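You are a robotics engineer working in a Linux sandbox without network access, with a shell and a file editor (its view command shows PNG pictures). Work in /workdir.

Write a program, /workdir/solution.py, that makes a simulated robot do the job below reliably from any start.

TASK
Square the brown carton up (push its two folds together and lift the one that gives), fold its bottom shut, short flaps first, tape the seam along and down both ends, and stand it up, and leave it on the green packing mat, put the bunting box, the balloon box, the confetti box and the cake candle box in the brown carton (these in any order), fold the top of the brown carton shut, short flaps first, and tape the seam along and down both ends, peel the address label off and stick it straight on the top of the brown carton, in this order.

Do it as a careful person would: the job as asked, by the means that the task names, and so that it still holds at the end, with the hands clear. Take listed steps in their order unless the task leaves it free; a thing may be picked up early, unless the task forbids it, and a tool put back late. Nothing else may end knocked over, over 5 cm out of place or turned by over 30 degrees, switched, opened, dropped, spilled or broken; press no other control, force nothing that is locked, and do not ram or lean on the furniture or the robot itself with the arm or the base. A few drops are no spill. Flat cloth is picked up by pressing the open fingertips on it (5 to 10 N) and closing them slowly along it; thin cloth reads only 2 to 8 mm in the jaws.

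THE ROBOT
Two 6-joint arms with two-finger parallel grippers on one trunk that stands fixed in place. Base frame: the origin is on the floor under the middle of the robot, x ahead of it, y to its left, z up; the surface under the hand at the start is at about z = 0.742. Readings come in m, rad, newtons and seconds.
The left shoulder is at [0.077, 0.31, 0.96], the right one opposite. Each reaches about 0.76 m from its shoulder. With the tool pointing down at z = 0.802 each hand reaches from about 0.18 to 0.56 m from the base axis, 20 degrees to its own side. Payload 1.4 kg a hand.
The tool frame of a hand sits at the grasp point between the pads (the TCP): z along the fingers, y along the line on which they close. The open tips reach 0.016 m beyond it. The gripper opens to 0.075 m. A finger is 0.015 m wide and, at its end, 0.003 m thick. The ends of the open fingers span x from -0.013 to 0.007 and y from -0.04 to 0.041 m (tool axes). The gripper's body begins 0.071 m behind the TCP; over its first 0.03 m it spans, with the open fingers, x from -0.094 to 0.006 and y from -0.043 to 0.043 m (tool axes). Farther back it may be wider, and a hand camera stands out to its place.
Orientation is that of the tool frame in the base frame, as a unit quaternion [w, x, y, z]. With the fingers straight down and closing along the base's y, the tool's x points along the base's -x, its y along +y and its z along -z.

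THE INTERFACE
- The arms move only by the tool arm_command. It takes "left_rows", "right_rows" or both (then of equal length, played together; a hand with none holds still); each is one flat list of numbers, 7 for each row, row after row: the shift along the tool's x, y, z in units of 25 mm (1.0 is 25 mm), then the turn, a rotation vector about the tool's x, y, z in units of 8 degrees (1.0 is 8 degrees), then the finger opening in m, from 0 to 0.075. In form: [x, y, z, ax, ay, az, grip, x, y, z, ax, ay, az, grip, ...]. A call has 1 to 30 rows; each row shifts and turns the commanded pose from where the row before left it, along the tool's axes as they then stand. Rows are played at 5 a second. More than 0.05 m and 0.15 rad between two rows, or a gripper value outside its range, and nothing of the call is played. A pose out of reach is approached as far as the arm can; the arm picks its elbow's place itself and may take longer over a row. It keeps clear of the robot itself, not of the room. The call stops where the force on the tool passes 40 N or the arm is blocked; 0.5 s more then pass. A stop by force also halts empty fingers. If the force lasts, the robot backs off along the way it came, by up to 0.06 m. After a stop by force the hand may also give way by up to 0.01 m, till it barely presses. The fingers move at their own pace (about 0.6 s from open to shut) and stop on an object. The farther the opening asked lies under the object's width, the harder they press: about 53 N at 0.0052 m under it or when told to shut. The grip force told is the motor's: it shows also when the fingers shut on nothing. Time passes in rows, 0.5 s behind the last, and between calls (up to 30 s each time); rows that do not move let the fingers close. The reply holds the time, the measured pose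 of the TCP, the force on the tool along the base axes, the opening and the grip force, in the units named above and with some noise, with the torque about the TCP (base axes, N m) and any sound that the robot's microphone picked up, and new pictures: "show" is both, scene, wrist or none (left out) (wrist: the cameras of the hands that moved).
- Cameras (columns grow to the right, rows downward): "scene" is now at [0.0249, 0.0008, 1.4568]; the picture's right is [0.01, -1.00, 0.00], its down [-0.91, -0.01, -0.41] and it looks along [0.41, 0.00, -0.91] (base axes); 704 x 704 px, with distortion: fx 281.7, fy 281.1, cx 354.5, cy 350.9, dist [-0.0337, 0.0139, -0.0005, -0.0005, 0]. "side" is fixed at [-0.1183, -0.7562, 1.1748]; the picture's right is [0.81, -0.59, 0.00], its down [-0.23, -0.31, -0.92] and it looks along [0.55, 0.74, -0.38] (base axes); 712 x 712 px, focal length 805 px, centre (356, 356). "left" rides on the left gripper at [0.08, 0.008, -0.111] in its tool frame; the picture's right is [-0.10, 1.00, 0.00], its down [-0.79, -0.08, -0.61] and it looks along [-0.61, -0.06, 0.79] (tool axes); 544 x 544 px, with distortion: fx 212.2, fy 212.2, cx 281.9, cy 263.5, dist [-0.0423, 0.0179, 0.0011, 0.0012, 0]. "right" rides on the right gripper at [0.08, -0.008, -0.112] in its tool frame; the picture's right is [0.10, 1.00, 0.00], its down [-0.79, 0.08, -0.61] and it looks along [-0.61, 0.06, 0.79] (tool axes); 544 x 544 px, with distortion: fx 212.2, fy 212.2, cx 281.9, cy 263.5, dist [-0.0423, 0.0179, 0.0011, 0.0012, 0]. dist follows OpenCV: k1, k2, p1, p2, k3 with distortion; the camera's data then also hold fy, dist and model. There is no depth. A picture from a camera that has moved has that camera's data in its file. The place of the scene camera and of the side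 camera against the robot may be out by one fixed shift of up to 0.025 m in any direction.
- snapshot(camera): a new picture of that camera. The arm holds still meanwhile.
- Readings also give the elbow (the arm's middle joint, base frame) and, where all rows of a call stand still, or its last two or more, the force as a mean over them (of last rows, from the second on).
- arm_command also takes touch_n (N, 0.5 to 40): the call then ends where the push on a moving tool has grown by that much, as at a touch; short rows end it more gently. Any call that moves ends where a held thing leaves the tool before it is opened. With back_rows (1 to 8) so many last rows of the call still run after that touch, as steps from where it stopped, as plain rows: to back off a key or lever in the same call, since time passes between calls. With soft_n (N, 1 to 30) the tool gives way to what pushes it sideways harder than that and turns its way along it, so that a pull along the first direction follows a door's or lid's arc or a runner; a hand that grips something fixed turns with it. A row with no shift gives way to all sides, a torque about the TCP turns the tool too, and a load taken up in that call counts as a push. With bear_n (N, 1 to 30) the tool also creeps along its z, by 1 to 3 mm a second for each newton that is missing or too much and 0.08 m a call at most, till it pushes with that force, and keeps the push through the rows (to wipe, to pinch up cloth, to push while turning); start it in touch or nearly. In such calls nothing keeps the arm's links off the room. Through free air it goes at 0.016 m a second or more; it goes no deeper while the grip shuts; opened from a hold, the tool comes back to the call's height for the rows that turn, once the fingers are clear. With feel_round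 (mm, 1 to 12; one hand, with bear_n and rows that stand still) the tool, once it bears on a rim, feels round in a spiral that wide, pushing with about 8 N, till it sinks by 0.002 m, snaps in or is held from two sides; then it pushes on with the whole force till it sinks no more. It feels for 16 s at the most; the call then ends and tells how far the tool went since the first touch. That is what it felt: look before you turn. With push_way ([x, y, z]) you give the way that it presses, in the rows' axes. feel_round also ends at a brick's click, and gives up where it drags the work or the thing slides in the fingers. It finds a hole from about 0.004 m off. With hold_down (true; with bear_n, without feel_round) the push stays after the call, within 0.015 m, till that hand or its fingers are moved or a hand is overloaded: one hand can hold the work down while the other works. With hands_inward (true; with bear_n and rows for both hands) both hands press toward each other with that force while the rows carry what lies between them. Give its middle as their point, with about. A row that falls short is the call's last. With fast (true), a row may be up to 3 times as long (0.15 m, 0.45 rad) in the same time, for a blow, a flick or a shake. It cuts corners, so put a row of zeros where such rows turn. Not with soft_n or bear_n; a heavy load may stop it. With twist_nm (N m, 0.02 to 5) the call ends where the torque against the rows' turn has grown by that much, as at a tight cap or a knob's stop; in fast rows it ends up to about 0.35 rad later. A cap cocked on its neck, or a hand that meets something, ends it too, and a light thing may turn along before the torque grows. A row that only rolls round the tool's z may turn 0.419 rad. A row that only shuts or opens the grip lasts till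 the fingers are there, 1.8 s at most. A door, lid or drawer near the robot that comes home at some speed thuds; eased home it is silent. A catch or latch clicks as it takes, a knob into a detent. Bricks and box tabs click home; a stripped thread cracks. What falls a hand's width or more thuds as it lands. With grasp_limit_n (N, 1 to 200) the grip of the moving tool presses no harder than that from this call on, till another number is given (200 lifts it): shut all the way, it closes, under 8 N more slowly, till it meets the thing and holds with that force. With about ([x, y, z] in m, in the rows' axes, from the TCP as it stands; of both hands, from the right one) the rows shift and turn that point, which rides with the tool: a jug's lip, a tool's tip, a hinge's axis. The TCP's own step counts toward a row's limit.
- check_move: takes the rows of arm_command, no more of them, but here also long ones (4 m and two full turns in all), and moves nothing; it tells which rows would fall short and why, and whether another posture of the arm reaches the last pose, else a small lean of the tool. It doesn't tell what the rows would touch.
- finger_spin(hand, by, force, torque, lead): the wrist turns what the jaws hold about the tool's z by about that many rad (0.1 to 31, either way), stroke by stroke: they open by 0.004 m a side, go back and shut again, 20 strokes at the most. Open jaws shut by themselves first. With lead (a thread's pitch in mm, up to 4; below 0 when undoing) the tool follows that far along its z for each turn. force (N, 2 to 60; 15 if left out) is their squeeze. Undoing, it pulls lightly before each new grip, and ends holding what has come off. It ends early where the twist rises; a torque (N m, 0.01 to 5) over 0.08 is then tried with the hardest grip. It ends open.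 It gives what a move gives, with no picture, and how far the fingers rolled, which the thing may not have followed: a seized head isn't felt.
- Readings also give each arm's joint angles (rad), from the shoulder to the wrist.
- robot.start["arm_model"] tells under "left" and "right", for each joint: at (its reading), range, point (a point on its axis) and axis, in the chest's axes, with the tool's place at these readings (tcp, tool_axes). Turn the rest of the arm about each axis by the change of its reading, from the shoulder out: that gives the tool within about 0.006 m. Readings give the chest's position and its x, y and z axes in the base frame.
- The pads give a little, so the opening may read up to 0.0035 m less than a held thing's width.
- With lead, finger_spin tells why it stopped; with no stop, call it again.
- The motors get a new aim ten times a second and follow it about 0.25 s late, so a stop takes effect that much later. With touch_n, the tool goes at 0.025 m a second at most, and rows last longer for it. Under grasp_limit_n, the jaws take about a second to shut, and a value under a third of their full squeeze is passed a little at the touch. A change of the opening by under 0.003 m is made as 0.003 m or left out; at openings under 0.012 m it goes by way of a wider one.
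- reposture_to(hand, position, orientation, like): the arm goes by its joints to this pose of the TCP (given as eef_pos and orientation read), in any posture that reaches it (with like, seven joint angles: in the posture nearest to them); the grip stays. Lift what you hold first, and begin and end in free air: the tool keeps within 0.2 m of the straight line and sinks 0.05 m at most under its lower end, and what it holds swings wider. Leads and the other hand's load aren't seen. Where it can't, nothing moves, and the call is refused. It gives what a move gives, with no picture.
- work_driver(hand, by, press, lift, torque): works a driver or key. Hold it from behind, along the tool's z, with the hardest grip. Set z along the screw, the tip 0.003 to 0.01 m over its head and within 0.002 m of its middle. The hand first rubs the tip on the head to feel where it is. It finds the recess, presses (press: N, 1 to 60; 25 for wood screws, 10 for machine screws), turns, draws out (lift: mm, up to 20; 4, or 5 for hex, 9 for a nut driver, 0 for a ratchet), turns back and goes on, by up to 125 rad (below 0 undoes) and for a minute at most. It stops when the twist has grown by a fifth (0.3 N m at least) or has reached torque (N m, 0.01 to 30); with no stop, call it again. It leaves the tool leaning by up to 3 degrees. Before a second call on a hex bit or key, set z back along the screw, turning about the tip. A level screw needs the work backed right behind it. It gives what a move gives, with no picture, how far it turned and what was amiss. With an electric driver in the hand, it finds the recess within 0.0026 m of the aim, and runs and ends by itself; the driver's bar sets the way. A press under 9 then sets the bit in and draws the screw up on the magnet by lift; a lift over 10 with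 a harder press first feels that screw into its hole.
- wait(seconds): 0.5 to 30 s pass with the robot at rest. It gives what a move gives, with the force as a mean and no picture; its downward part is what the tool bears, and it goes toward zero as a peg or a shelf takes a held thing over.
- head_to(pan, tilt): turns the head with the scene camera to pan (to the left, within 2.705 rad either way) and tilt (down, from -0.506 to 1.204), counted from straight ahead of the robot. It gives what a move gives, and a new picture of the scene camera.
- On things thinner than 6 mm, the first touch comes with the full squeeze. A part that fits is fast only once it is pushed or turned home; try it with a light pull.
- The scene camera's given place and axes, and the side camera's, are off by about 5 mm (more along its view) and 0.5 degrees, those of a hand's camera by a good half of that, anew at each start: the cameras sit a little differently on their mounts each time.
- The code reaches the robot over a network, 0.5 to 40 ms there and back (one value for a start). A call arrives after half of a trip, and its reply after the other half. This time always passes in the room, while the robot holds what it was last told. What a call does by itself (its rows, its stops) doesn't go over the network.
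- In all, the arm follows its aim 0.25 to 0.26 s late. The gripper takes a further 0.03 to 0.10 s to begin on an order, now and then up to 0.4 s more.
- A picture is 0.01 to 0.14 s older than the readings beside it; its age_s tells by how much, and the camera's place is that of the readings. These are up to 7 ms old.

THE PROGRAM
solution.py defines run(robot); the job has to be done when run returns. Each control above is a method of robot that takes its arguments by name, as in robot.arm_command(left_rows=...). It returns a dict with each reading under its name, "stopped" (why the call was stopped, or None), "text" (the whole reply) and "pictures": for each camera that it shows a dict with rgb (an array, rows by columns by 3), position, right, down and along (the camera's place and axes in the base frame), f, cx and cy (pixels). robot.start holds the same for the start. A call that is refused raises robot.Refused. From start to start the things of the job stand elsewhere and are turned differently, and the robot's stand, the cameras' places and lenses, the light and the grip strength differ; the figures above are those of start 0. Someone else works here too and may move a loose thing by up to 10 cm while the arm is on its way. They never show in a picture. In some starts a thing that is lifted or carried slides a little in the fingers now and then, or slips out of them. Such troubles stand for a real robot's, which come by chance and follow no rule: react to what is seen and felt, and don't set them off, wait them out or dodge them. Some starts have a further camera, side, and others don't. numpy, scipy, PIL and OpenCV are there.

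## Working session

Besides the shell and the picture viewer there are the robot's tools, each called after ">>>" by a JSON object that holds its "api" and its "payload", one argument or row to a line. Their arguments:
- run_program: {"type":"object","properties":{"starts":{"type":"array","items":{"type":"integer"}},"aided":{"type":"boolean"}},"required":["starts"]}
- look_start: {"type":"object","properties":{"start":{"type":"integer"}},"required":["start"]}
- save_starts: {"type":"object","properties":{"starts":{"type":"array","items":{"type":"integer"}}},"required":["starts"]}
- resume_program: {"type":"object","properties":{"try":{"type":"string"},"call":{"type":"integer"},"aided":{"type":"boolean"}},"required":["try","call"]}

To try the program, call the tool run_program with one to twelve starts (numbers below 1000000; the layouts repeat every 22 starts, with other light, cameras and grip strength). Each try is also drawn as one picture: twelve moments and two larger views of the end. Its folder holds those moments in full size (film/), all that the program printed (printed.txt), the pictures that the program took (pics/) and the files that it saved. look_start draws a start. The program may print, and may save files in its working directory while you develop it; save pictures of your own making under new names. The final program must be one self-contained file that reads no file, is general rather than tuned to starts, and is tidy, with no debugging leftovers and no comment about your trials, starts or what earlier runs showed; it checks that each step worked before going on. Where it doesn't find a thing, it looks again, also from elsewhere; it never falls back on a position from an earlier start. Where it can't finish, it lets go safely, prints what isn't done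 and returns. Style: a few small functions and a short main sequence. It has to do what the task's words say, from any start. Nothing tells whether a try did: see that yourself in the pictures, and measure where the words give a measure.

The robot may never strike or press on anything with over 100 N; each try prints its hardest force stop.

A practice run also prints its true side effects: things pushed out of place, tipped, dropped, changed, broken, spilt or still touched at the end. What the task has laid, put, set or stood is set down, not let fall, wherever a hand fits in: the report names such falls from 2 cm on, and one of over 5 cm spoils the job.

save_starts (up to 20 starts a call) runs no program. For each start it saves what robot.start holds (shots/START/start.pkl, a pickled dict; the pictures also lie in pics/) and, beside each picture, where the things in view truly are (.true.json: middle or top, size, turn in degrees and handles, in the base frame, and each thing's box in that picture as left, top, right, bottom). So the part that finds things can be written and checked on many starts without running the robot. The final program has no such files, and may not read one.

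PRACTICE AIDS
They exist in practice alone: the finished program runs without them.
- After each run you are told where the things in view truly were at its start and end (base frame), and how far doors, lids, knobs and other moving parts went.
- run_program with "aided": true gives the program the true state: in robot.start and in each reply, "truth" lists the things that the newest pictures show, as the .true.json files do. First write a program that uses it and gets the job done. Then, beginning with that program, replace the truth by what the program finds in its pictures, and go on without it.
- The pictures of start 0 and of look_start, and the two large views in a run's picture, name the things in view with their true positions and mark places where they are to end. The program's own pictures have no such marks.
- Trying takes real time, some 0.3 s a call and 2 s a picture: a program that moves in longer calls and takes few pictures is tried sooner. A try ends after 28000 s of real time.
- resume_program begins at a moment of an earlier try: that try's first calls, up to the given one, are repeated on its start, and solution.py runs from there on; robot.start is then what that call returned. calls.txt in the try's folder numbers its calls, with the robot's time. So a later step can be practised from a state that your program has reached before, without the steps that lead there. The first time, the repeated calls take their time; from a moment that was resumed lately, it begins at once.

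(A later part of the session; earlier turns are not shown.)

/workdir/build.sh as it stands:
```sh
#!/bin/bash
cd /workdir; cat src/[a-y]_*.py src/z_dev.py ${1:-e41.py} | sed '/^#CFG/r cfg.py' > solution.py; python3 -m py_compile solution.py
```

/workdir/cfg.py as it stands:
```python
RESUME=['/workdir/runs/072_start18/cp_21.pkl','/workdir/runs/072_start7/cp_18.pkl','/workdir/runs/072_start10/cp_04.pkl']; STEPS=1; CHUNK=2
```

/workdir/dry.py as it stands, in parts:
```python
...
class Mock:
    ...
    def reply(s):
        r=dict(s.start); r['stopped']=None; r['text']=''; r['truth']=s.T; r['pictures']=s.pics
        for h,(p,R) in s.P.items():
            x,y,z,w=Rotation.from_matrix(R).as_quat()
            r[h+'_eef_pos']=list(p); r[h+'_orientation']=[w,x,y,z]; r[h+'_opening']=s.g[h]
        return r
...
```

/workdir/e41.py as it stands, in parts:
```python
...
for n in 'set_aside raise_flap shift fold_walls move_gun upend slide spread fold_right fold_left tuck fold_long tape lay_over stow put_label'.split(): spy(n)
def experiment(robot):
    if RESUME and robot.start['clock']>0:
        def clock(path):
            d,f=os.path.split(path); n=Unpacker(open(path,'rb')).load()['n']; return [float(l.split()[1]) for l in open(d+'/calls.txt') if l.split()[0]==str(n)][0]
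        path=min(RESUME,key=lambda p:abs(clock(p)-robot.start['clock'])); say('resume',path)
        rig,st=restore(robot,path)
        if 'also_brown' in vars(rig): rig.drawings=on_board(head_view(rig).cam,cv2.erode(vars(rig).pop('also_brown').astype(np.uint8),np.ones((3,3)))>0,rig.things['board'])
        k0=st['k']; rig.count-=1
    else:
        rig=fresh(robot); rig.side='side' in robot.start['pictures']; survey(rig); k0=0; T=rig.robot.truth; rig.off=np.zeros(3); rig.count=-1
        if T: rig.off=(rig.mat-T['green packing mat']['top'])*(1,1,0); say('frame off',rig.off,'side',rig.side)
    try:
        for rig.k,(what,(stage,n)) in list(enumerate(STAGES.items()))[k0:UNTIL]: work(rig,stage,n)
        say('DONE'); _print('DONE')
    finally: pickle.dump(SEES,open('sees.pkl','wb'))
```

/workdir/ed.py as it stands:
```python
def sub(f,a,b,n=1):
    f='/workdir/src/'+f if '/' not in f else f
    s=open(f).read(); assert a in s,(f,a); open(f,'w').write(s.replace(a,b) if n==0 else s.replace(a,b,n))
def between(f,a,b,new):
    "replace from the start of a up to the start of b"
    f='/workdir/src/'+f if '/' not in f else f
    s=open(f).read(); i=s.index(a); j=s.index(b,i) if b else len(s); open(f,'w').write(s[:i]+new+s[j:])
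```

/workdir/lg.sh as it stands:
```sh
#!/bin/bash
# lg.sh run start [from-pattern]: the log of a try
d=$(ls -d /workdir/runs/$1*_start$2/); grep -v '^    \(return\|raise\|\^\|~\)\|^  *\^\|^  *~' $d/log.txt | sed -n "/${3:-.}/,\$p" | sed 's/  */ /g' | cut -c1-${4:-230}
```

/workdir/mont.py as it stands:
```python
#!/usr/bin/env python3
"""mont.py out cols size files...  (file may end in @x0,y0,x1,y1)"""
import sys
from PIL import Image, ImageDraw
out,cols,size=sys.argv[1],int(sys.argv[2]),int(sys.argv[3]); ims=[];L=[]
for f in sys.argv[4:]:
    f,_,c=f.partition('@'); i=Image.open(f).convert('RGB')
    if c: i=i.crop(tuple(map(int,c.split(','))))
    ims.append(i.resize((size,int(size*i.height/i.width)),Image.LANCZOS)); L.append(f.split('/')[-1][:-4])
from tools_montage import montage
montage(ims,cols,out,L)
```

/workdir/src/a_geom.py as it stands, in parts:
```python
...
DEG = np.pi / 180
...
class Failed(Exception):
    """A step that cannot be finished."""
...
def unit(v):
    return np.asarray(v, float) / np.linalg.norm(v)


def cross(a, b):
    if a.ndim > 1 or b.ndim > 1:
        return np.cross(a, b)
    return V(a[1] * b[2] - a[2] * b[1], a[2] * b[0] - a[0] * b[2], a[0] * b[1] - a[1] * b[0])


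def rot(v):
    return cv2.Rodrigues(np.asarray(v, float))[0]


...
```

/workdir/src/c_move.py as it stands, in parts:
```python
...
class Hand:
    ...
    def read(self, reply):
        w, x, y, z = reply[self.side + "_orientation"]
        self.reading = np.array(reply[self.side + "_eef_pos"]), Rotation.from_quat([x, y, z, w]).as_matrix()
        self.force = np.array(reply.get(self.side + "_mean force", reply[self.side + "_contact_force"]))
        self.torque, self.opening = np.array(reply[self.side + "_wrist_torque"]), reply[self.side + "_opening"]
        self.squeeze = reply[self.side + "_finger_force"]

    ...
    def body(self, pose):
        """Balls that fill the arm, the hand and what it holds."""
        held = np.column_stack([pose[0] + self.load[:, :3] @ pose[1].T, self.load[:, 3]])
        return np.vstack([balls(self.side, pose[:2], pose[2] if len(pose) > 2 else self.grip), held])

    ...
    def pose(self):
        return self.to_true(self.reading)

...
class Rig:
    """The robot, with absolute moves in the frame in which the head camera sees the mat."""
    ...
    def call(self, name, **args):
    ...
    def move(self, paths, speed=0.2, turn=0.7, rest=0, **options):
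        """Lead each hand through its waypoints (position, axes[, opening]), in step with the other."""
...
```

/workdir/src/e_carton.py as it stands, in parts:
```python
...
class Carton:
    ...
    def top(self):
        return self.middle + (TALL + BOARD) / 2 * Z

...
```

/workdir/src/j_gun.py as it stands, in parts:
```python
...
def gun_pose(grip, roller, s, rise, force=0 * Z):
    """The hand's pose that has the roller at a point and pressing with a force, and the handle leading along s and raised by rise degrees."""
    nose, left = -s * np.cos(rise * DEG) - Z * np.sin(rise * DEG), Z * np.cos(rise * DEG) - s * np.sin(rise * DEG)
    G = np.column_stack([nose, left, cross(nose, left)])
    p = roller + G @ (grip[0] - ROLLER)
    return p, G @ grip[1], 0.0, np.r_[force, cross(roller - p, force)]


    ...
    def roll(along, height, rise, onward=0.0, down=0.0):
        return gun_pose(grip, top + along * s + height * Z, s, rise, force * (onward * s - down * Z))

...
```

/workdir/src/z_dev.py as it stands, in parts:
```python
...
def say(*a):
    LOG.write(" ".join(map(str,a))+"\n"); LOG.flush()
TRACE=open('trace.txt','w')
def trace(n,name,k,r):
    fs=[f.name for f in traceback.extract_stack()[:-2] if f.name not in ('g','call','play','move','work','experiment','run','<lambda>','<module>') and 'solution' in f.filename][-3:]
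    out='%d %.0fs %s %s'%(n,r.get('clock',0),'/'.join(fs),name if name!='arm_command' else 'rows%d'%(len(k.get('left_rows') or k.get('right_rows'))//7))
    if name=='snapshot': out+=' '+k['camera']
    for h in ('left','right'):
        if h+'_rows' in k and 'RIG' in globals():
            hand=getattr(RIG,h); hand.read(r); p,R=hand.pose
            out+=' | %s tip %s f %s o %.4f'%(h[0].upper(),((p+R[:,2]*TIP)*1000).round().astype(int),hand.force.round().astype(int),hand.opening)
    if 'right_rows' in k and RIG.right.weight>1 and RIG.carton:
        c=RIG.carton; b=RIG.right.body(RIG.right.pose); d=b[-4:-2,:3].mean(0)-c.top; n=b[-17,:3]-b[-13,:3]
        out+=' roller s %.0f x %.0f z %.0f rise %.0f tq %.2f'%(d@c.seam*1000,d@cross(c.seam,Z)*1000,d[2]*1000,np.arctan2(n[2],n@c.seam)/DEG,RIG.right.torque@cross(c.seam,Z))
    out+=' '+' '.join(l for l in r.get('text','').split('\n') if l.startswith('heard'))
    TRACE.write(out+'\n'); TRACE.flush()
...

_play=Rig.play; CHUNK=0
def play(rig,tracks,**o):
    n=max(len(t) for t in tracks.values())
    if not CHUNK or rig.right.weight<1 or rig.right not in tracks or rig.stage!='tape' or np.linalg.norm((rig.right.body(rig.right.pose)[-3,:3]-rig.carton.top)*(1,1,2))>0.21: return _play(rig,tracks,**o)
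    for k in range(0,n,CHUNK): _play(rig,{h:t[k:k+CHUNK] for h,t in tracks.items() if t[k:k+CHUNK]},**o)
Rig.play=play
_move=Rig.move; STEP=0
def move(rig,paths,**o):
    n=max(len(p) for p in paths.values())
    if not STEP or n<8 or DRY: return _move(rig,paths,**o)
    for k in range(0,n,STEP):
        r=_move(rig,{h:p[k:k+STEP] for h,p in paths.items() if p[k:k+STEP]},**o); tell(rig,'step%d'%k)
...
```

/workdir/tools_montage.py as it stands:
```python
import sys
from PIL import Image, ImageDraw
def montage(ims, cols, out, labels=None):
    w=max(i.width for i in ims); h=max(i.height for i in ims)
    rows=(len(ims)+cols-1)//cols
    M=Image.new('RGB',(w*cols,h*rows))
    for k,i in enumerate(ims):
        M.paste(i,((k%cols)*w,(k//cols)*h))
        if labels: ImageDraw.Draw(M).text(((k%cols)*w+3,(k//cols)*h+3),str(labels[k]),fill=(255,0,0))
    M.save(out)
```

>>> {"api": "resume_program", "payload": {
  "try": "072_start18",
  "call": 267,
  "aided": true
}}

```text
start 18: the program ran to its end; ended at 786 s after 110 calls; force stops 0; side effects: none; picture: runs/080_start18/film.png
truly, at the start (base frame, m): brown carton middle [0.413, -0.004, 0.744], turned -1.0 degrees; green packing mat top [0.435, 0.0, 0.742], turned -90.0 degrees; bunting box middle [0.44, 0.447, 0.755], turned 96.0 degrees; brown carton inside top [0.413, -0.049, 0.82], turned -1.0 degrees; balloon box middle [0.337, -0.312, 0.758], turned 85.0 degrees; confetti box middle [0.334, -0.422, 0.757], turned -65.0 degrees; cake candle box middle [0.357, 0.327, 0.751], turned 117.0 degrees; address label middle [0.569, 0.35, 0.816], turned -94.0 degrees; brown carton left bottom flap middle [0.382, -0.088, 0.75], turned to 0.0 degrees (shut 90.0, open 0.0); brown carton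 front bottom flap middle [0.412, -0.093, 0.744], turned to 0.0 degrees (shut 90.0, open 0.0); brown carton left wall middle [0.383, -0.004, 0.75], turned to 2.0 degrees (shut 90.0, open 0.0); brown carton left top flap middle [0.384, 0.081, 0.75], turned to 0.0 degrees (shut 90.0, open 0.0); brown carton front top flap middle [0.415, 0.085, 0.744], turned to 0.0 degrees (shut 90.0, open 0.0); brown carton back bottom flap middle [0.562, -0.095, 0.753], turned to 0.0 degrees (shut 90.0, open 0.0); brown carton back wall middle [0.563, -0.006, 0.753], turned to 178.0 degrees (shut 90.0, open 0.0); red tape gun middle [0.573, -0.387, 0.769], turned 29.0 degrees
truly, at the end (base frame, m): brown carton middle [0.366, 0.214, 0.868], turned -72.0 degrees; green packing mat top [0.435, 0.0, 0.742], turned -90.0 degrees; bunting box middle [0.44, 0.447, 0.755], turned 96.0 degrees; brown carton inside top [0.439, 0.238, 0.913], turned -72.0 degrees; balloon box middle [0.343, -0.523, 0.758], turned 90.0 degrees; confetti box middle [0.334, -0.422, 0.757], turned -65.0 degrees; cake candle box middle [0.35, 0.343, 0.751], turned 105.0 degrees; address label middle [0.569, 0.35, 0.816], turned -94.0 degrees; brown carton left wall middle [0.408, 0.336, 0.866], turned to 87.4 degrees (shut 90.0, open 0.0); brown carton left bottom flap middle [0.418, 0.3, 0.914], turned to 89.7 degrees (shut 90.0, open 0.0); brown carton left top flap middle [0.408, 0.334, 0.781], turned to 0.7 degrees (shut 90.0, open 0.0); brown carton front bottom flap middle [0.403, 0.226, 0.919], turned to 89.8 degrees (shut 90.0, open 0.0); red tape gun middle [0.478, -0.427, 0.769], turned -84.0 degrees; brown carton back bottom flap middle [0.478, 0.244, 0.918], turned to 89.9 degrees (shut 90.0, open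 0.0); brown carton front top flap middle [0.362, 0.211, 0.78], turned to -6.0 degrees (shut 90.0, open 0.0); brown carton back wall middle [0.514, 0.255, 0.868], turned to 92.6 degrees (shut 90.0, open 0.0)
truly, parts that move: brown carton left bottom flap turns from 90 (shut) to 0 (open) degrees: 0 at the start, 0 to 90 on the way, 89.7 at the end; brown carton front bottom flap turns from 90 (shut) to 0 (open) degrees: 0 at the start, 0 to 90.3 on the way, 89.8 at the end; brown carton left wall turns from 90 (shut) to 0 (open) degrees: 2 at the start, 2 to 88 on the way, 87.4 at the end; brown carton left top flap turns from 90 (shut) to 0 (open) degrees: 0 at the start, 0 to 0.7 on the way, 0.7 at the end; brown carton front top flap turns from 90 (shut) to 0 (open) degrees: 0 at the start, -11.2 to 0 on the way, -6 at the end; brown carton back bottom flap turns from 90 (shut) to 0 (open) degrees: 0 at the start, -28.4 to 90.3 on the way, 89.9 at the end; brown carton back wall turns from 90 (shut) to 0 (open) degrees: 178 at the start, 92 to 178 on the way, 92.6 at the end; brown carton right bottom flap turns from 90 (shut) to 0 (open) degrees: 82.9 at the start, 82.9 to 90 on the way, 89.8 at the end
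```

```bash
cd /workdir; grep -n "roller" runs/080_start18/trace.txt | sed 's/^[^|]*| L tip \(\[[^]]*\]\) f \(\[[^]]*\]\)[^|]*\(.*\)/\3 L\2/; s/.*| R tip [^f]*f/f/; s/o 0.02[0-9]* //; s/heard//' | cut -c1-110 | awk 'NR>9' | head -50; ./lg.sh 080 18 tape 160 | grep -v rip
```

```text
f [ 2 -4 -5] roller s -114 x -1 z -14 rise 92 tq -0.87 : rip
f [ 2 -4 -3] roller s -109 x 4 z 7 rise 92 tq -0.61 : rip
f [ 2 -1 -5] roller s -94 x -0 z 14 rise 92 tq 0.08 
f [ 0  0 -6] roller s -96 x -0 z 16 rise 86 tq 0.13 
f [ 0  0 -5] roller s -96 x -0 z 17 rise 86 tq 0.12 
f [-1  0 -3] roller s -100 x -4 z 12 rise 85 tq 0.06 
f [ 0 -1 -1] roller s -100 x -5 z 11 rise 84 tq 0.09 
f [ 0 -1 -4] roller s -116 x -27 z -15 rise 81 tq -0.23 
f [ 0 -3 -3] roller s -115 x -42 z -30 rise 79 tq -0.26 
f [ 2 -4 -3] roller s -115 x -47 z -31 rise 76 tq -0.39 
f [ 1 -3 -3] roller s -114 x -53 z -34 rise 72 tq -0.47 
f [ 0 -6 -3] roller s -116 x -53 z -34 rise 69 tq -0.58 : snap
f [ 2 -6 -4] roller s -115 x -55 z -32 rise 66 tq -0.78  L[ 1  0 18]
f [ 0 -8 -3] roller s -114 x -58 z -31 rise 62 tq -0.96  L[ 0 -1 16]
f [ 0 -9 -1] roller s -109 x -59 z -27 rise 60 tq -1.10  L[ 1  0 12]
f [  1 -10   0] roller s -105 x -58 z -23 rise 58 tq -1.26  L[ 0 -1 12]
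f [  1 -10   2] roller s -96 x -55 z -16 rise 57 tq -1.42  L[ 1 -1 12]
f [  0 -11   3] roller s -89 x -53 z -11 rise 55 tq -1.53  L[ 1  1 11]
f [  1 -10   5] roller s -84 x -50 z -9 rise 55 tq -1.60  L[ 0  2 12]
f [ 0 -2 -4] roller s -5 x -39 z -35 rise 64 tq 0.10 
f [-1 -1 -3] roller s -0 x -37 z -36 rise 61 tq 0.08 
f [-1 -2 -4] roller s 10 x -33 z -36 rise 59 tq 0.10 
f [-1 -2 -5] roller s 17 x -31 z -35 rise 57 tq 0.12 
f [-1 -2 -3] roller s 23 x -29 z -35 rise 54 tq 0.07 
f [-1 -2 -3] roller s 28 x -25 z -34 rise 51 tq 0.10 
f [-1 -2 -4] roller s 40 x -22 z -34 rise 49 tq 0.15 
f [ 1 -4 -4] roller s 45 x -19 z -33 rise 46 tq 0.01 
f [-2 -3 -4] roller s 52 x -17 z -31 rise 43 tq 0.11 
f [-1 -3 -3] roller s 63 x -13 z -29 rise 41 tq 0.13 
f [-1 -3 -4] roller s 71 x -12 z -28 rise 39 tq 0.12 
f [ 0 -3 -2] roller s 79 x -10 z -25 rise 36 tq 0.10 
f [-1 -3 -3] roller s 87 x -8 z -23 rise 33 tq 0.11 
f [-1 -2 -3] roller s 99 x -6 z -21 rise 31 tq 0.10 
f [ 0 -4 -3] roller s 110 x -3 z -17 rise 29 tq 0.10 
f [-2 -3 -4] roller s 121 x 0 z -6 rise 27 tq 0.31 
f [ 0 -2 -4] roller s 124 x 1 z -1 rise 23 tq 0.32 
f [ 0  2 -3] roller s 109 x -7 z 2 rise 20 tq 0.33 
f [ 0 -1 -4] roller s 97 x -14 z 4 rise 18 tq 0.36 
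f [ 1  0 -4] roller s 95 x -15 z -10 rise 17 tq 0.30 
f [ 0  1 -2] roller s 90 x -16 z -16 rise 15 tq 0.13 
f [0 1 2] roller s 86 x -15 z -16 rise 13 tq -0.41 
f [ 1 -2  3] roller s 89 x -16 z -16 rise 12 tq -0.60 
f [ 1 -4  3] roller s 96 x -16 z -18 rise 13 tq -0.73 
f [ 0 -6  3] roller s 108 x -13 z -18 rise 14 tq -0.73 
f [ 1 -6  4] roller s 115 x -12 z -20 rise 16 tq -0.85 
f [ 1 -3  3] roller s 117 x -6 z -31 rise 28 tq -0.85 
f [ 2 -4  2] roller s 121 x -5 z -43 rise 41 tq -0.66 
f [ 0 -1 -5] roller s 151 x 1 z -40 rise 52 tq 0.15 
f [ 0  0 -6] roller s 157 x -0 z -4 rise 54 tq 0.27 
f [ 0  0 -5] roller s 158 x -0 z 34 rise 54 tq 0.27 
> tape
 wrist gun 0.83 False
 [306] text: heard: snap
 refind cake candle box (np.float64(0.2563981101348046), array([0.362, 0.325, 0.751])) (np.float64(0.6654733706946974), array([0.346, 0.35 , 0.751]))
 refind feeder (np.float64(0.22741638712261553), array([0.599, 0.346, 0.777])) None
[377] C [0.366, 0.214, 0.868] y-72.0 t90 bB=90 fB=90 fT=-6 lB=90 lT=1 lwall=87
 guess d [ 36 -285 1] yaw -2.6 skew 2.6 flaps [] | fit d [-1 0 1] yaw -2.2 skew 2.6 flaps [] misfit 0.010
== cp 22 call 377
enough
```

```bash
cd /workdir && python3 - <<'E'
from ed import *
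between('j_gun.py',"    rig.move({right: [roll(-end - r, 0, 90, 1.2), ","    rig.move({right: [roll(-0.04, r, 70","""    rig.move({right: [roll(-end - r, 0, 90, 1.2), roll(-end - 0.008, 0.009, 88, 0.7, 0.2), roll(0.014 - end, r, 84, 0.3, 0.5),
                      roll(0.024 - end, r, 80, 0.2, 1.3), roll(0.04 - end, r, 75, 0, 2.4)]}, speed=0.04)
    if right.body(right.pose)[-3, 2] < top[2]:
        raise Failed("the roller didn't get over the edge")
""")
E
./build.sh
```

```text
(no output)
```

>>> {"api": "resume_program", "payload": {
  "try": "072_start18",
  "call": 267,
  "aided": false
}}

```text
start 18: the program ran to its end; ended at 765 s after 107 calls; force stops 0; side effects: none; picture: runs/081_start18/film.png
truly, at the start (base frame, m): brown carton middle [0.413, -0.004, 0.744], turned -1.0 degrees; green packing mat top [0.435, 0.0, 0.742], turned -90.0 degrees; bunting box middle [0.44, 0.447, 0.755], turned 96.0 degrees; brown carton inside top [0.413, -0.049, 0.82], turned -1.0 degrees; balloon box middle [0.337, -0.312, 0.758], turned 85.0 degrees; confetti box middle [0.334, -0.422, 0.757], turned -65.0 degrees; cake candle box middle [0.357, 0.327, 0.751], turned 117.0 degrees; address label middle [0.569, 0.35, 0.816], turned -94.0 degrees; brown carton left bottom flap middle [0.382, -0.088, 0.75], turned to 0.0 degrees (shut 90.0, open 0.0); brown carton front bottom flap middle [0.412, -0.093, 0.744], turned to 0.0 degrees (shut 90.0, open 0.0); brown carton left wall middle [0.383, -0.004, 0.75], turned to 2.0 degrees (shut 90.0, open 0.0); brown carton left top flap middle [0.384, 0.081, 0.75], turned to 0.0 degrees (shut 90.0, open 0.0); brown carton front top flap middle [0.415, 0.085, 0.744], turned to 0.0 degrees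 (shut 90.0, open 0.0); brown carton back bottom flap middle [0.562, -0.095, 0.753], turned to 0.0 degrees (shut 90.0, open 0.0); brown carton back wall middle [0.563, -0.006, 0.753], turned to 178.0 degrees (shut 90.0, open 0.0); red tape gun middle [0.573, -0.387, 0.769], turned 29.0 degrees
truly, at the end (base frame, m): brown carton middle [0.404, -0.07, 0.868], turned -74.0 degrees; bunting box middle [0.44, 0.447, 0.755], turned 96.0 degrees; brown carton inside top [0.478, -0.049, 0.913], turned -74.0 degrees; balloon box middle [0.343, -0.523, 0.758], turned 90.0 degrees; confetti box middle [0.334, -0.422, 0.757], turned -65.0 degrees; cake candle box middle [0.357, 0.327, 0.751], turned 117.0 degrees; address label middle [0.569, 0.35, 0.816], turned -94.0 degrees; red tape gun middle [0.477, -0.424, 0.769], turned -84.0 degrees
truly, parts that move: brown carton left bottom flap turns from 90 (shut) to 0 (open) degrees: 0 at the start, 0 to 90 on the way, 90 at the end; brown carton front bottom flap turns from 90 (shut) to 0 (open) degrees: 0 at the start, 0 to 90.3 on the way, 90.3 at the end; brown carton left wall turns from 90 (shut) to 0 (open) degrees: 2 at the start, 2 to 88 on the way, 87.7 at the end; brown carton left top flap turns from 90 (shut) to 0 (open) degrees: 0 at the start, 0 to 0.6 on the way, 0.6 at the end; brown carton front top flap turns from 90 (shut) to 0 (open) degrees: 0 at the start, -14.1 to 0 on the way, -4.5 at the end; brown carton back bottom flap turns from 90 (shut) to 0 (open) degrees: 0 at the start, -28.4 to 90.3 on the way, 90.3 at the end; brown carton back wall turns from 90 (shut) to 0 (open) degrees: 178 at the start, 92 to 178 on the way, 92.3 at the end; brown carton right bottom flap turns from 90 (shut)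 to 0 (open) degrees: 82.9 at the start, 82.9 to 90 on the way, 90 at the end
```

```bash
cd /workdir; cat > tr.sh <<'E'
#!/bin/bash
# roller trace
grep "roller" runs/$1*_start$2/trace.txt | sed 's/^[^|]*| L tip \(\[[^]]*\]\) f \(\[[^]]*\]\)[^|]*\(.*\)/\3 L\2/; s/.*| R tip [^f]*f/f/; s/o 0.02[0-9]* //; s/heard//; s/roller //; s/ tq [-0-9.]*//; s/  */ /g' | awk "NR>${3:-0}" | head -${4:-50} | paste - - | cut -c1-150
E
chmod +x tr.sh; ./tr.sh 081 18 8 46; ./lg.sh 081 18 tape 160 | grep -v rip; P=runs/081_start18/pics; ./mont.py v/a.png 2 500 $(ls $P/*scene.png | tail -1)@250,230,520,450 $(ls $P/*side.png | tail -1)@150,130,600,500
```

```text
f [ 1 -5 -6] s -114 x -2 z -27 rise 93 : rip	f [ 1 -5 -6] s -114 x -0 z -13 rise 92 : rip
f [ 1 -4 -3] s -109 x 3 z 7 rise 92 : rip	f [ 1 -1 -4] s -88 x -0 z 13 rise 91 
f [ 0 0 -3] s -83 x -2 z 12 rise 88 	f [-2 -2 -2] s -80 x -3 z 11 rise 85 
f [ 0 -1 2] s -79 x -3 z 10 rise 82 	f [0 0 3] s -77 x -4 z 9 rise 80 
f [0 0 5] s -75 x -5 z 8 rise 78 	f [0 0 5] s -74 x -4 z 8 rise 75 
f [1 0 7] s -73 x -5 z 7 rise 74 	f [ 0 -2 7] s -68 x -6 z 7 rise 72 L[ 0 0 18]
f [ 0 -2 7] s -60 x -5 z 7 rise 70 L[ 1 0 13]	f [ 0 -2 7] s -50 x -5 z 7 rise 68 L[0 0 9]
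f [ 0 -2 8] s -39 x -5 z 7 rise 67 L[ 2 0 10]	f [ 1 -2 7] s -26 x -5 z 7 rise 68 L[ 1 0 10]
f [-1 -3 6] s -13 x -5 z 7 rise 67 L[ 1 0 10]	f [-1 -2 10] s -8 x -4 z 8 rise 64 
f [ 0 -2 9] s -6 x -4 z 7 rise 60 	f [ 1 -2 10] s -4 x -4 z 7 rise 57 : snap, rip
f [ 0 -2 9] s 1 x -4 z 7 rise 53 	f [ 1 -1 10] s 5 x -6 z 7 rise 49 
f [-1 -3 9] s 11 x -7 z 6 rise 46 	f [ 1 -2 9] s 17 x -8 z 6 rise 43 
f [-1 -2 8] s 25 x -9 z 6 rise 40 	f [ 0 -2 7] s 33 x -9 z 6 rise 37 
f [ 0 -3 5] s 41 x -8 z 6 rise 34 	f [-2 -2 6] s 51 x -7 z 6 rise 31 
f [-1 -1 4] s 61 x -7 z 6 rise 29 	f [-1 -4 4] s 74 x -5 z 6 rise 27 : snap, rip
f [ 0 -2 2] s 87 x -2 z 7 rise 25 	f [ 0 -3 2] s 97 x -1 z 7 rise 23 : rip
f [-1 -2 -4] s 121 x -0 z -5 rise 26 	f [ 0 0 -4] s 125 x 0 z -1 rise 23 
f [ 1 4 -1] s 115 x -4 z 2 rise 20 	f [-1 5 -1] s 111 x -4 z 5 rise 19 
f [-3 6 2] s 110 x 0 z 3 rise 17 	f [-4 10 5] s 110 x 5 z 1 rise 14 
f [-3 9 7] s 111 x 9 z -2 rise 11 	f [-3 5 7] s 112 x 10 z -3 rise 9 
f [ 0 -1 -3] s 119 x -5 z -47 rise 18 	f [-2 -4 -4] s 132 x -3 z -51 rise 22 
f [-1 -3 -4] s 139 x -1 z -52 rise 23 	f [ 1 4 -5] s 142 x -0 z -58 rise 34 
f [ 1 3 -4] s 151 x 1 z -62 rise 47 	f [-1 -2 -4] s 156 x -1 z -41 rise 53 
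> tape
 wrist gun 0.83 False
 [352] text: heard: snap
[374] fit [ 0.483 -0.054 0.868] 105 skew 90 [] misfit 0.007 | guess d [-2 1 0] yaw 0.7 skew 0.0 flaps []
== cp 22 call 374
enough
```

View /workdir/v/a.png

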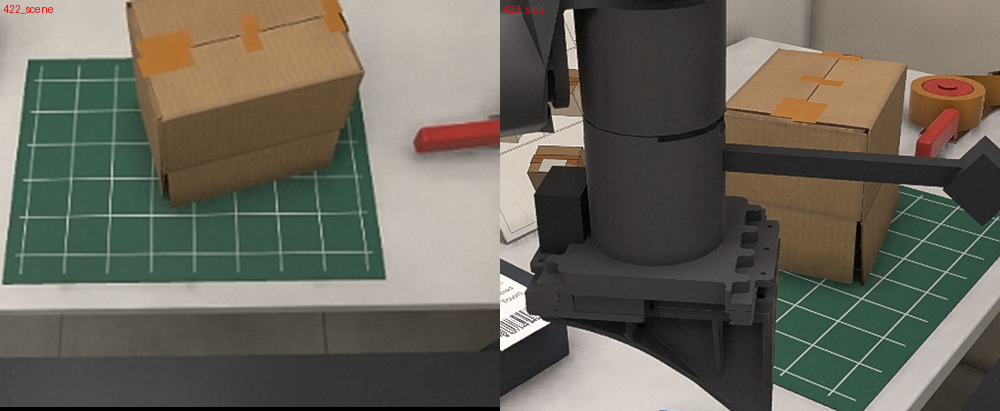

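```bash
cd /workdir && python3 - <<'E'
from ed import *
sub('z_dev.py',"""    for k in range(0,n,CHUNK): _play(rig,{h:t[k:k+CHUNK] for h,t in tracks.items() if t[k:k+CHUNK]},**o)
""","""    for k in range(0,n,CHUNK):
        _play(rig,{h:t[k:k+CHUNK] for h,t in tracks.items() if t[k:k+CHUNK]},**o)
        if GUNTRUTH:
            rig.call('snapshot',camera='scene'); t=rig.robot.now.get('red tape gun')
            if t: TRACE.write('   true gun %s\\n'%{k:v for k,v in t.items() if k not in ('name','box','size')})
""")
sub('z_dev.py',"_play=Rig.play; CHUNK=0","_play=Rig.play; CHUNK=0; GUNTRUTH=0")
sub('z_dev.py',"RIG.right.torque@cross(c.seam,Z))","RIG.right.torque@cross(c.seam,Z)); a=unit(b[-3,:3]-b[-4,:3]); a*=np.sign(a[0]); out+=' tilt %.1f yaw %.1f'%(np.arcsin(a[2])/DEG,np.arcsin(a@c.seam)/DEG)")
E
echo "GUNTRUTH=1" >> cfg.py; ./build.sh
```

```text
(no output)
```

>>> {"api": "resume_program", "payload": {
  "try": "072_start18",
  "call": 267,
  "aided": true
}}

```text
start 18: the program ran to its end; ended at 771 s after 182 calls; force stops 0; side effects: none; picture: runs/082_start18/film.png
truly, at the start (base frame, m): brown carton middle [0.413, -0.004, 0.744], turned -1.0 degrees; green packing mat top [0.435, 0.0, 0.742], turned -90.0 degrees; bunting box middle [0.44, 0.447, 0.755], turned 96.0 degrees; brown carton inside top [0.413, -0.049, 0.82], turned -1.0 degrees; balloon box middle [0.337, -0.312, 0.758], turned 85.0 degrees; confetti box middle [0.334, -0.422, 0.757], turned -65.0 degrees; cake candle box middle [0.357, 0.327, 0.751], turned 117.0 degrees; address label middle [0.569, 0.35, 0.816], turned -94.0 degrees; brown carton left bottom flap middle [0.382, -0.088, 0.75], turned to 0.0 degrees (shut 90.0, open 0.0); brown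 carton front bottom flap middle [0.412, -0.093, 0.744], turned to 0.0 degrees (shut 90.0, open 0.0); brown carton left wall middle [0.383, -0.004, 0.75], turned to 2.0 degrees (shut 90.0, open 0.0); brown carton left top flap middle [0.384, 0.081, 0.75], turned to 0.0 degrees (shut 90.0, open 0.0); brown carton front top flap middle [0.415, 0.085, 0.744], turned to 0.0 degrees (shut 90.0, open 0.0); brown carton back bottom flap middle [0.562, -0.095, 0.753], turned to 0.0 degrees (shut 90.0, open 0.0); brown carton back wall middle [0.563, -0.006, 0.753], turned to 178.0 degrees (shut 90.0, open 0.0); red tape gun middle [0.573, -0.387, 0.769], turned 29.0 degrees
truly, at the end (base frame, m): brown carton middle [0.404, -0.07, 0.868], turned -74.0 degrees; bunting box middle [0.44, 0.447, 0.755], turned 96.0 degrees; brown carton inside top [0.478, -0.049, 0.913], turned -74.0 degrees; balloon box middle [0.343, -0.523, 0.758], turned 90.0 degrees; confetti box middle [0.334, -0.422, 0.757], turned -65.0 degrees; cake candle box middle [0.357, 0.327, 0.751], turned 117.0 degrees; address label middle [0.569, 0.35, 0.816], turned -94.0 degrees; red tape gun middle [0.478, -0.424, 0.769], turned -84.0 degrees
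truly, parts that move: brown carton left bottom flap turns from 90 (shut) to 0 (open) degrees: 0 at the start, 0 to 90 on the way, 90 at the end; brown carton front bottom flap turns from 90 (shut) to 0 (open) degrees: 0 at the start, 0 to 90.3 on the way, 90.3 at the end; brown carton left wall turns from 90 (shut) to 0 (open) degrees: 2 at the start, 2 to 88 on the way, 87.9 at the end; brown carton left top flap turns from 90 (shut) to 0 (open) degrees: 0 at the start, 0 to 0.6 on the way, 0.6 at the end; brown carton front top flap turns from 90 (shut) to 0 (open) degrees: 0 at the start, -12.9 to 0 on the way, -4.6 at the end; brown carton back bottom flap turns from 90 (shut) to 0 (open) degrees: 0 at the start, -28.4 to 90.3 on the way, 90.3 at the end; brown carton back wall turns from 90 (shut) to 0 (open) degrees: 178 at the start, 92 to 178 on the way, 92.1 at the end; brown carton right bottom flap turns from 90 (shut) to 0 (open) degrees: 82.9 at the start, 82.9 to 90 on the way, 90 at the end
```

```bash
cd /workdir; grep -m2 "true gun" runs/082_start18/trace.txt; grep "roller\|true gun" runs/082_start18/trace.txt | sed "s/^[^|]*| L tip \(\[[^]]*\]\) f \(\[[^]]*\]\)[^|]*\(.*\)/\3 L/; s/.*| R tip [^f]*f/f/; s/o 0.02[0-9]* //; s/heard//; s/roller //; s/ tq [-0-9.]*//; s/  */ /g; s/ true gun.*'yaw': \([-0-9.]*\).*'tilt': \([-0-9.]*\).*/TRUE yaw \1 tilt \2/" | tr '\n' ' ' | sed 's/ f \[/\nf [/g' | awk 'NR>5' | head -46 | cut -c1-130
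```

```text
   true gun {'centre': [0.529, -0.248, 1.008], 'yaw': -94.0, 'tilt': 90, 'foot_top_z': [0.853, 1.162], 'handles': [[0.524, -0.23, 1.101]]}
   true gun {'centre': [0.528, -0.244, 1.006], 'yaw': -101.0, 'tilt': 90, 'foot_top_z': [0.852, 1.16], 'handles': [[0.523, -0.227, 1.1]]}
f [ 0 0 -4] s -121 x -0 z -53 rise 95 tilt 0.0 yaw 0.2  TRUE yaw 108.0 tilt 90
f [ 0 -3 -6] s -115 x -1 z -54 rise 96 tilt 0.1 yaw 0.7  TRUE yaw 108.0 tilt 90
f [ 1 -4 -3] s -114 x -1 z -54 rise 96 tilt 0.0 yaw 0.8  TRUE yaw 107.0 tilt 90
f [ 1 -5 -3] s -114 x -1 z -54 rise 96 tilt 0.1 yaw 0.7  TRUE yaw 107.0 tilt 90
f [ 1 -5 -6] s -114 x -1 z -43 rise 95 tilt -0.2 yaw 0.9 : rip TRUE yaw 113.0 tilt 90
f [ 1 -5 -7] s -114 x -1 z -29 rise 94 tilt -0.1 yaw 0.7  TRUE yaw 113.0 tilt 90
f [ 1 -6 -6] s -114 x -1 z -17 rise 92 tilt -0.2 yaw 0.6 : rip TRUE yaw 126.0 tilt 89
f [ 2 -5 -4] s -114 x -2 z -2 rise 91 tilt 0.1 yaw 0.5  TRUE yaw 172.0 tilt 90
f [ 0 0 -3] s -90 x 1 z 13 rise 90 tilt 0.8 yaw 2.2  TRUE yaw -33.0 tilt 91
f [-1 -2 -3] s -84 x -0 z 12 rise 87 tilt 0.1 yaw 1.8  TRUE yaw -74.0 tilt 90
f [-1 -1 -2] s -81 x -2 z 11 rise 85 tilt -0.2 yaw 1.3  TRUE yaw -76.0 tilt 90
f [ 0 -2 1] s -79 x -2 z 10 rise 82 tilt -0.2 yaw 0.9 : rip TRUE yaw -74.0 tilt 90
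f [0 0 2] s -77 x -1 z 9 rise 80 tilt -0.1 yaw 0.3  TRUE yaw -74.0 tilt 90
f [ 0 -2 4] s -75 x -4 z 8 rise 77 tilt -0.5 yaw 0.1  TRUE yaw -76.0 tilt 90
f [ 0 -1 6] s -74 x -4 z 8 rise 75 tilt -0.6 yaw 0.2  TRUE yaw -75.0 tilt 90
f [2 0 8] s -74 x -4 z 7 rise 74 tilt -0.4 yaw 0.0  TRUE yaw -75.0 tilt 90
f [ 1 -2 8] s -69 x -4 z 7 rise 71 tilt -0.7 yaw -0.3 L TRUE yaw -76.0 tilt 90
f [ 0 -1 7] s -63 x -3 z 7 rise 69 tilt -0.9 yaw -0.7 L TRUE yaw -77.0 tilt 89
f [ 0 -3 8] s -54 x -4 z 7 rise 67 tilt -1.0 yaw -0.6 L TRUE yaw -77.0 tilt 89
f [-1 -2 11] s -44 x -4 z 6 rise 66 tilt -0.9 yaw -0.9 L TRUE yaw -77.0 tilt 89
f [-2 -2 7] s -30 x -5 z 7 rise 66 tilt -1.1 yaw -0.7 L TRUE yaw -78.0 tilt 89
f [ 0 -2 7] s -17 x -5 z 7 rise 66 tilt -1.3 yaw -0.6 L TRUE yaw -78.0 tilt 89
f [ 0 -2 10] s -12 x -3 z 7 rise 63 tilt -0.6 yaw -0.6  TRUE yaw -77.0 tilt 89
f [-1 -1 10] s -9 x -3 z 7 rise 60 tilt -0.5 yaw -1.2 : snap, rip TRUE yaw -78.0 tilt 89
f [-1 -2 10] s -6 x -3 z 7 rise 56 tilt -0.3 yaw -1.1  TRUE yaw -77.0 tilt 89
f [ 0 -2 11] s -2 x -4 z 7 rise 52 tilt -0.3 yaw -1.1  TRUE yaw -77.0 tilt 89
f [ 0 -3 10] s 3 x -5 z 6 rise 49 tilt -0.5 yaw -1.0  TRUE yaw -77.0 tilt 89
f [ 0 -4 9] s 10 x -7 z 6 rise 45 tilt -0.8 yaw -1.2  TRUE yaw -78.0 tilt 89
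f [ 0 -2 8] s 16 x -8 z 6 rise 42 tilt -1.2 yaw -1.2  TRUE yaw -78.0 tilt 89
f [ 0 -2 8] s 21 x -7 z 6 rise 39 tilt -1.3 yaw -1.1  TRUE yaw -78.0 tilt 88
f [ 0 -3 7] s 30 x -8 z 6 rise 36 tilt -1.3 yaw -1.2  TRUE yaw -78.0 tilt 88
f [-1 -2 8] s 38 x -8 z 6 rise 33 tilt -1.4 yaw -1.1  TRUE yaw -78.0 tilt 88
f [ 0 -3 5] s 49 x -8 z 6 rise 31 tilt -1.2 yaw -1.3  TRUE yaw -78.0 tilt 88
f [-2 -3 5] s 59 x -7 z 6 rise 28 tilt -1.0 yaw -1.1  TRUE yaw -77.0 tilt 89
f [-1 -2 3] s 72 x -5 z 6 rise 27 tilt -0.7 yaw -0.5 : snap, rip TRUE yaw -77.0 tilt 89
f [-1 -2 3] s 84 x -3 z 6 rise 24 tilt -0.5 yaw -0.2  TRUE yaw -76.0 tilt 89
f [-1 -3 2] s 95 x -1 z 6 rise 22 tilt -0.1 yaw 0.2 : rip TRUE yaw -76.0 tilt 90
f [-2 -3 -3] s 114 x 1 z 4 rise 24 tilt 0.3 yaw 0.5  TRUE yaw -75.0 tilt 90
f [ 0 0 -3] s 124 x 0 z -4 rise 23 tilt 0.3 yaw 0.2  TRUE yaw -75.0 tilt 90
f [-1 3 -4] s 118 x -2 z -4 rise 22 tilt 0.2 yaw -0.6  TRUE yaw -76.0 tilt 90
f [-2 7 -4] s 116 x -2 z -7 rise 21 tilt -0.1 yaw -0.6 : rip TRUE yaw -76.0 tilt 90
f [-3 5 -2] s 116 x -2 z -21 rise 21 tilt -0.2 yaw -0.6 : rip TRUE yaw -76.0 tilt 90
f [-1 5 -4] s 116 x -1 z -36 rise 21 tilt -0.1 yaw -0.8  TRUE yaw -76.0 tilt 90
f [-3 5 -3] s 116 x -1 z -51 rise 22 tilt 0.3 yaw -0.8 : rip TRUE yaw -76.0 tilt 90
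f [ 0 6 -4] s 117 x -2 z -58 rise 21 tilt 0.0 yaw -0.7  TRUE yaw -76.0 tilt 90
f [-1 -2 -3] s 120 x -5 z -56 rise 21 tilt -0.1 yaw -1.7  TRUE yaw -77.0 tilt 90
```

```bash
cd /workdir && grep -n "snap" runs/075_start18/trace.txt | grep heard | cut -c1-120; python3 - <<'E'
s=open('/workdir/e41.py').read()
s=s.replace("def experiment(robot):","""_sd=set_down
def set_down(rig,hand,pose,blocks):
    global CHUNK
    if rig.stage!='tape': return _sd(rig,hand,pose,blocks)
    c=rig.carton; s=c.seam; right=rig.right; away=cross(s,Z); CHUNK=0
    gun=GUNWAS; p,R=pose[:2]; grip=((p-gun.p)@gun.R,gun.R.T@R)
    def roll(along,h,rise,F,tilt,x,yaw=0):
        at=c.top+along*s+h*Z+x*away; p,R,_,w=gun_pose(grip,at,s,rise,-F*Z); T=rot(yaw*DEG*Z)@rot(-tilt*DEG*s); p=at+T@(p-at)
        return p,T@R,0.0,np.r_[-F*Z,cross(at-p,-F*Z)]
    for F,tilt,x,r0,r1,yaw in PASSES:
        rig.move({right:[roll(-0.07,0.06,r0,0,tilt,x,yaw),roll(-0.07,0.02,r0,0,tilt,x,yaw)]},speed=0.1); rig.move({right:[roll(-0.07,0.012,r0,F,tilt,x,yaw)]},speed=0.04,rest=1); out=''; fs=[]; ts=[]
        for t in np.linspace(0,1,10)[1:]:
            rig.move({right:[roll(-0.07+0.15*t,0.012,r0+(r1-r0)*t,F,tilt,x,yaw)]},speed=0.045); h=rig.reply['text']; out+='S' if 'snap' in h.split('heard')[-1][:20] else 'r' if 'heard' in h else '.'
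            b=right.body(right.pose); a=unit(b[-3,:3]-b[-4,:3]); a*=np.sign(a[0]); ts.append(np.arcsin(a[2])/DEG); fs.append(right.force[2]+4)
        say('PASS',F,tilt,x,r0,r1,yaw,out,'f',np.round(fs[::2]),'tilt',np.round(ts[::2],1))
        rig.move({right:[roll(0.08,0.02,r1,0,tilt,x,yaw),roll(0.08,0.11,r1,0,tilt,x,yaw),roll(0,0.11,r0,0,tilt,x,yaw)]},speed=0.1)
    _sd(rig,hand,pose,blocks)
_tg=take_gun
def take_gun(rig,*a):
    globals()['GUNWAS']=rig.things['gun']; return _tg(rig,*a)
PASSES=[(F,tilt,x,r0,r1,yaw) for F,tilt,x,r0,r1,yaw in [(4,0,0,50,50,0),(11,0,0,50,50,0),(4,3,0,50,50,0),(4,-3,0,50,50,0),(11,1.5,0,50,50,0),(4,0,0,72,72,0),(4,0,0,75,25,0),(4,0,-0.04,50,50,0),(11,0,-0.04,50,50,0),(4,-3,-0.04,50,50,0),(4,0,0,50,50,4),(4,0,0,50,50,-4),(2,0,0,50,50,0),(7,0,0,50,50,0),(4,1.5,0,50,50,0),(4,-1.5,0,50,50,0),(4,0,0.01,50,50,0),(4,0,-0.01,50,50,0)]]
def experiment(robot):""")
open('/workdir/e43.py','w').write(s)
E
sed -i 's/GUNTRUTH=1/GUNTRUTH=0; CHUNK=0/' cfg.py; ./build.sh e43.py
```

```text
43:310 687s close/tape rows8 | L tip [429 141 923] f [2 0 0] o 0.0340 heard: snap, rip
79:346 732s close/tape rows2 | R tip [ 437  183 1160] f [ 1  0 -5] o 0.0218 roller s 161 x 0 z 67 rise 55 tq 0.24 heard:
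```

>>> {"api": "resume_program", "payload": {
  "try": "072_start18",
  "call": 267,
  "aided": false
}}

```text
start 18: the program ran to its end; ended at 1004 s after 262 calls; force stops 0; side effects: none; picture: runs/083_start18/film.png
truly, at the start (base frame, m): brown carton middle [0.413, -0.004, 0.744], turned -1.0 degrees; green packing mat top [0.435, 0.0, 0.742], turned -90.0 degrees; bunting box middle [0.44, 0.447, 0.755], turned 96.0 degrees; brown carton inside top [0.413, -0.049, 0.82], turned -1.0 degrees; balloon box middle [0.337, -0.312, 0.758], turned 85.0 degrees; confetti box middle [0.334, -0.422, 0.757], turned -65.0 degrees; cake candle box middle [0.357, 0.327, 0.751], turned 117.0 degrees; address label middle [0.569, 0.35, 0.816], turned -94.0 degrees; brown carton left bottom flap middle [0.382, -0.088, 0.75], turned to 0.0 degrees (shut 90.0, open 0.0); brown carton front bottom flap middle [0.412, -0.093, 0.744], turned to 0.0 degrees (shut 90.0, open 0.0); brown carton left wall middle [0.383, -0.004, 0.75], turned to 2.0 degrees (shut 90.0, open 0.0); brown carton left top flap middle [0.384, 0.081, 0.75], turned to 0.0 degrees (shut 90.0, open 0.0); brown carton front top flap middle [0.415, 0.085, 0.744], turned to 0.0 degrees (shut 90.0, open 0.0); brown carton back bottom flap middle [0.562, -0.095, 0.753], turned to 0.0 degrees (shut 90.0, open 0.0); brown carton back wall middle [0.563, -0.006, 0.753], turned to 178.0 degrees (shut 90.0, open 0.0); red tape gun middle [0.573, -0.387, 0.769], turned 29.0 degrees
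truly, at the end (base frame, m): brown carton middle [0.404, -0.069, 0.868], turned -74.0 degrees; bunting box middle [0.44, 0.447, 0.755], turned 96.0 degrees; brown carton inside top [0.478, -0.049, 0.913], turned -74.0 degrees; balloon box middle [0.343, -0.523, 0.758], turned 90.0 degrees; confetti box middle [0.334, -0.422, 0.757], turned -65.0 degrees; cake candle box middle [0.357, 0.327, 0.751], turned 117.0 degrees; address label middle [0.569, 0.35, 0.816], turned -94.0 degrees; red tape gun middle [0.475, -0.422, 0.769], turned -84.0 degrees
truly, parts that move: brown carton left bottom flap turns from 90 (shut) to 0 (open) degrees: 0 at the start, 0 to 90 on the way, 89.8 at the end; brown carton front bottom flap turns from 90 (shut) to 0 (open) degrees: 0 at the start, 0 to 90.3 on the way, 90.1 at the end; brown carton left wall turns from 90 (shut) to 0 (open) degrees: 2 at the start, 2 to 88 on the way, 87.6 at the end; brown carton left top flap turns from 90 (shut) to 0 (open) degrees: 0 at the start, 0 to 0.6 on the way, 0.5 at the end; brown carton front top flap turns from 90 (shut) to 0 (open) degrees: 0 at the start, -12.4 to 0 on the way, -5 at the end; brown carton back bottom flap turns from 90 (shut) to 0 (open) degrees: 0 at the start, -28.4 to 90.3 on the way, 90.2 at the end; brown carton back wall turns from 90 (shut) to 0 (open) degrees: 178 at the start, 92 to 178 on the way, 92.4 at the end; brown carton right bottom flap turns from 90 (shut) to 0 (open) degrees: 82.9 at the start, 82.9 to 90 on the way, 89.9 at the end
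```

```bash
cd /workdir; ./lg.sh 083 18 tape 160 | grep -v "text: heard"
```

```text
> tape
 wrist gun 0.82 False
PASS 4 0 0 50 50 0 .r...r.r. f [2. 3. 5. 2. 3.] tilt [-0.1 -0.2 -0.4 -0.1 -0. ]
PASS 11 0 0 50 50 0 .r.r..r.r f [10. 11. 10. 10. 12.] tilt [-1.3 -1.2 -1.1 -1.2 -1.2]
PASS 4 3 0 50 50 0 rr.rr.r.r f [3. 3. 3. 4. 3.] tilt [2.7 2.7 2.8 2.8 3. ]
PASS 4 -3 0 50 50 0 .r..rr... f [3. 3. 4. 2. 2.] tilt [-3.2 -3.1 -2.9 -2.9 -3. ]
PASS 11 1.5 0 50 50 0 .r.....S. f [10. 10. 10. 10. 10.] tilt [ 0.5 0.2 -0.2 -0. 0.1]
PASS 4 0 0 72 72 0 .r.r.r.rr f [3. 4. 4. 4. 4.] tilt [-0.1 -0.1 0. 0.1 0. ]
PASS 4 0 0 75 25 0 rrrrrr.rr f [4. 4. 3. 4. 3.] tilt [ 0. -0.3 -0.1 0.1 0.1]
PASS 4 0 -0.04 50 50 0 ......... f [3. 4. 4. 2. 2.] tilt [-0. -0.1 -0.1 0.1 0.1]
PASS 11 0 -0.04 50 50 0 ......... f [10. 11. 10. 10. 9.] tilt [-0.9 -1.4 -1.4 -1.1 -1.3]
PASS 4 -3 -0.04 50 50 0 ......... f [4. 3. 2. 2. 3.] tilt [-2.9 -3. -3.1 -2.7 -2.8]
PASS 4 0 0 50 50 4 .r.rr.r.. f [3. 3. 4. 3. 4.] tilt [-0.2 -0.1 -0.4 0.1 -0.2]
PASS 4 0 0 50 50 -4 ..r...Srr f [2. 4. 2. 4. 4.] tilt [-0. -0.2 -0.1 0.2 -0.1]
PASS 2 0 0 50 50 0 .....S... f [0. 0. 1. 2. 1.] tilt [0.3 0.4 0.4 0.6 0.7]
PASS 7 0 0 50 50 0 .r.r.r.r. f [7. 7. 6. 7. 6.] tilt [-0.2 -0.5 -0.6 -0.5 -0.4]
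PASS 4 1.5 0 50 50 0 .r..r.rr. f [4. 4. 3. 3. 3.] tilt [1.4 1.3 1.3 1.4 1.4]
PASS 4 -1.5 0 50 50 0 ....S.r.r f [2. 2. 2. 2. 3.] tilt [-1.6 -1.9 -1.8 -1.7 -1.3]
PASS 4 0 0.01 50 50 0 ....Sr... f [3. 3. 3. 2. 2.] tilt [-0.4 -0.4 -0.1 0. 0.1]
PASS 4 0 -0.01 50 50 0 ......... f [3. 2. 3. 3. 3.] tilt [-0. -0.2 -0.4 -0.2 -0.3]
 refind gun (np.float64(0.6991533508228), array([ 0.484, -0.428, 0.769])) (np.float64(0.8982189039122449), array([ 0.477, -0.424, 0.769]))
[529] fit [ 0.483 -0.054 0.868] 105 skew 90 [] misfit 0.008 | guess d [-2 1 0] yaw 0.5 skew 0.0 flaps []
== cp 22 call 529
enough
```

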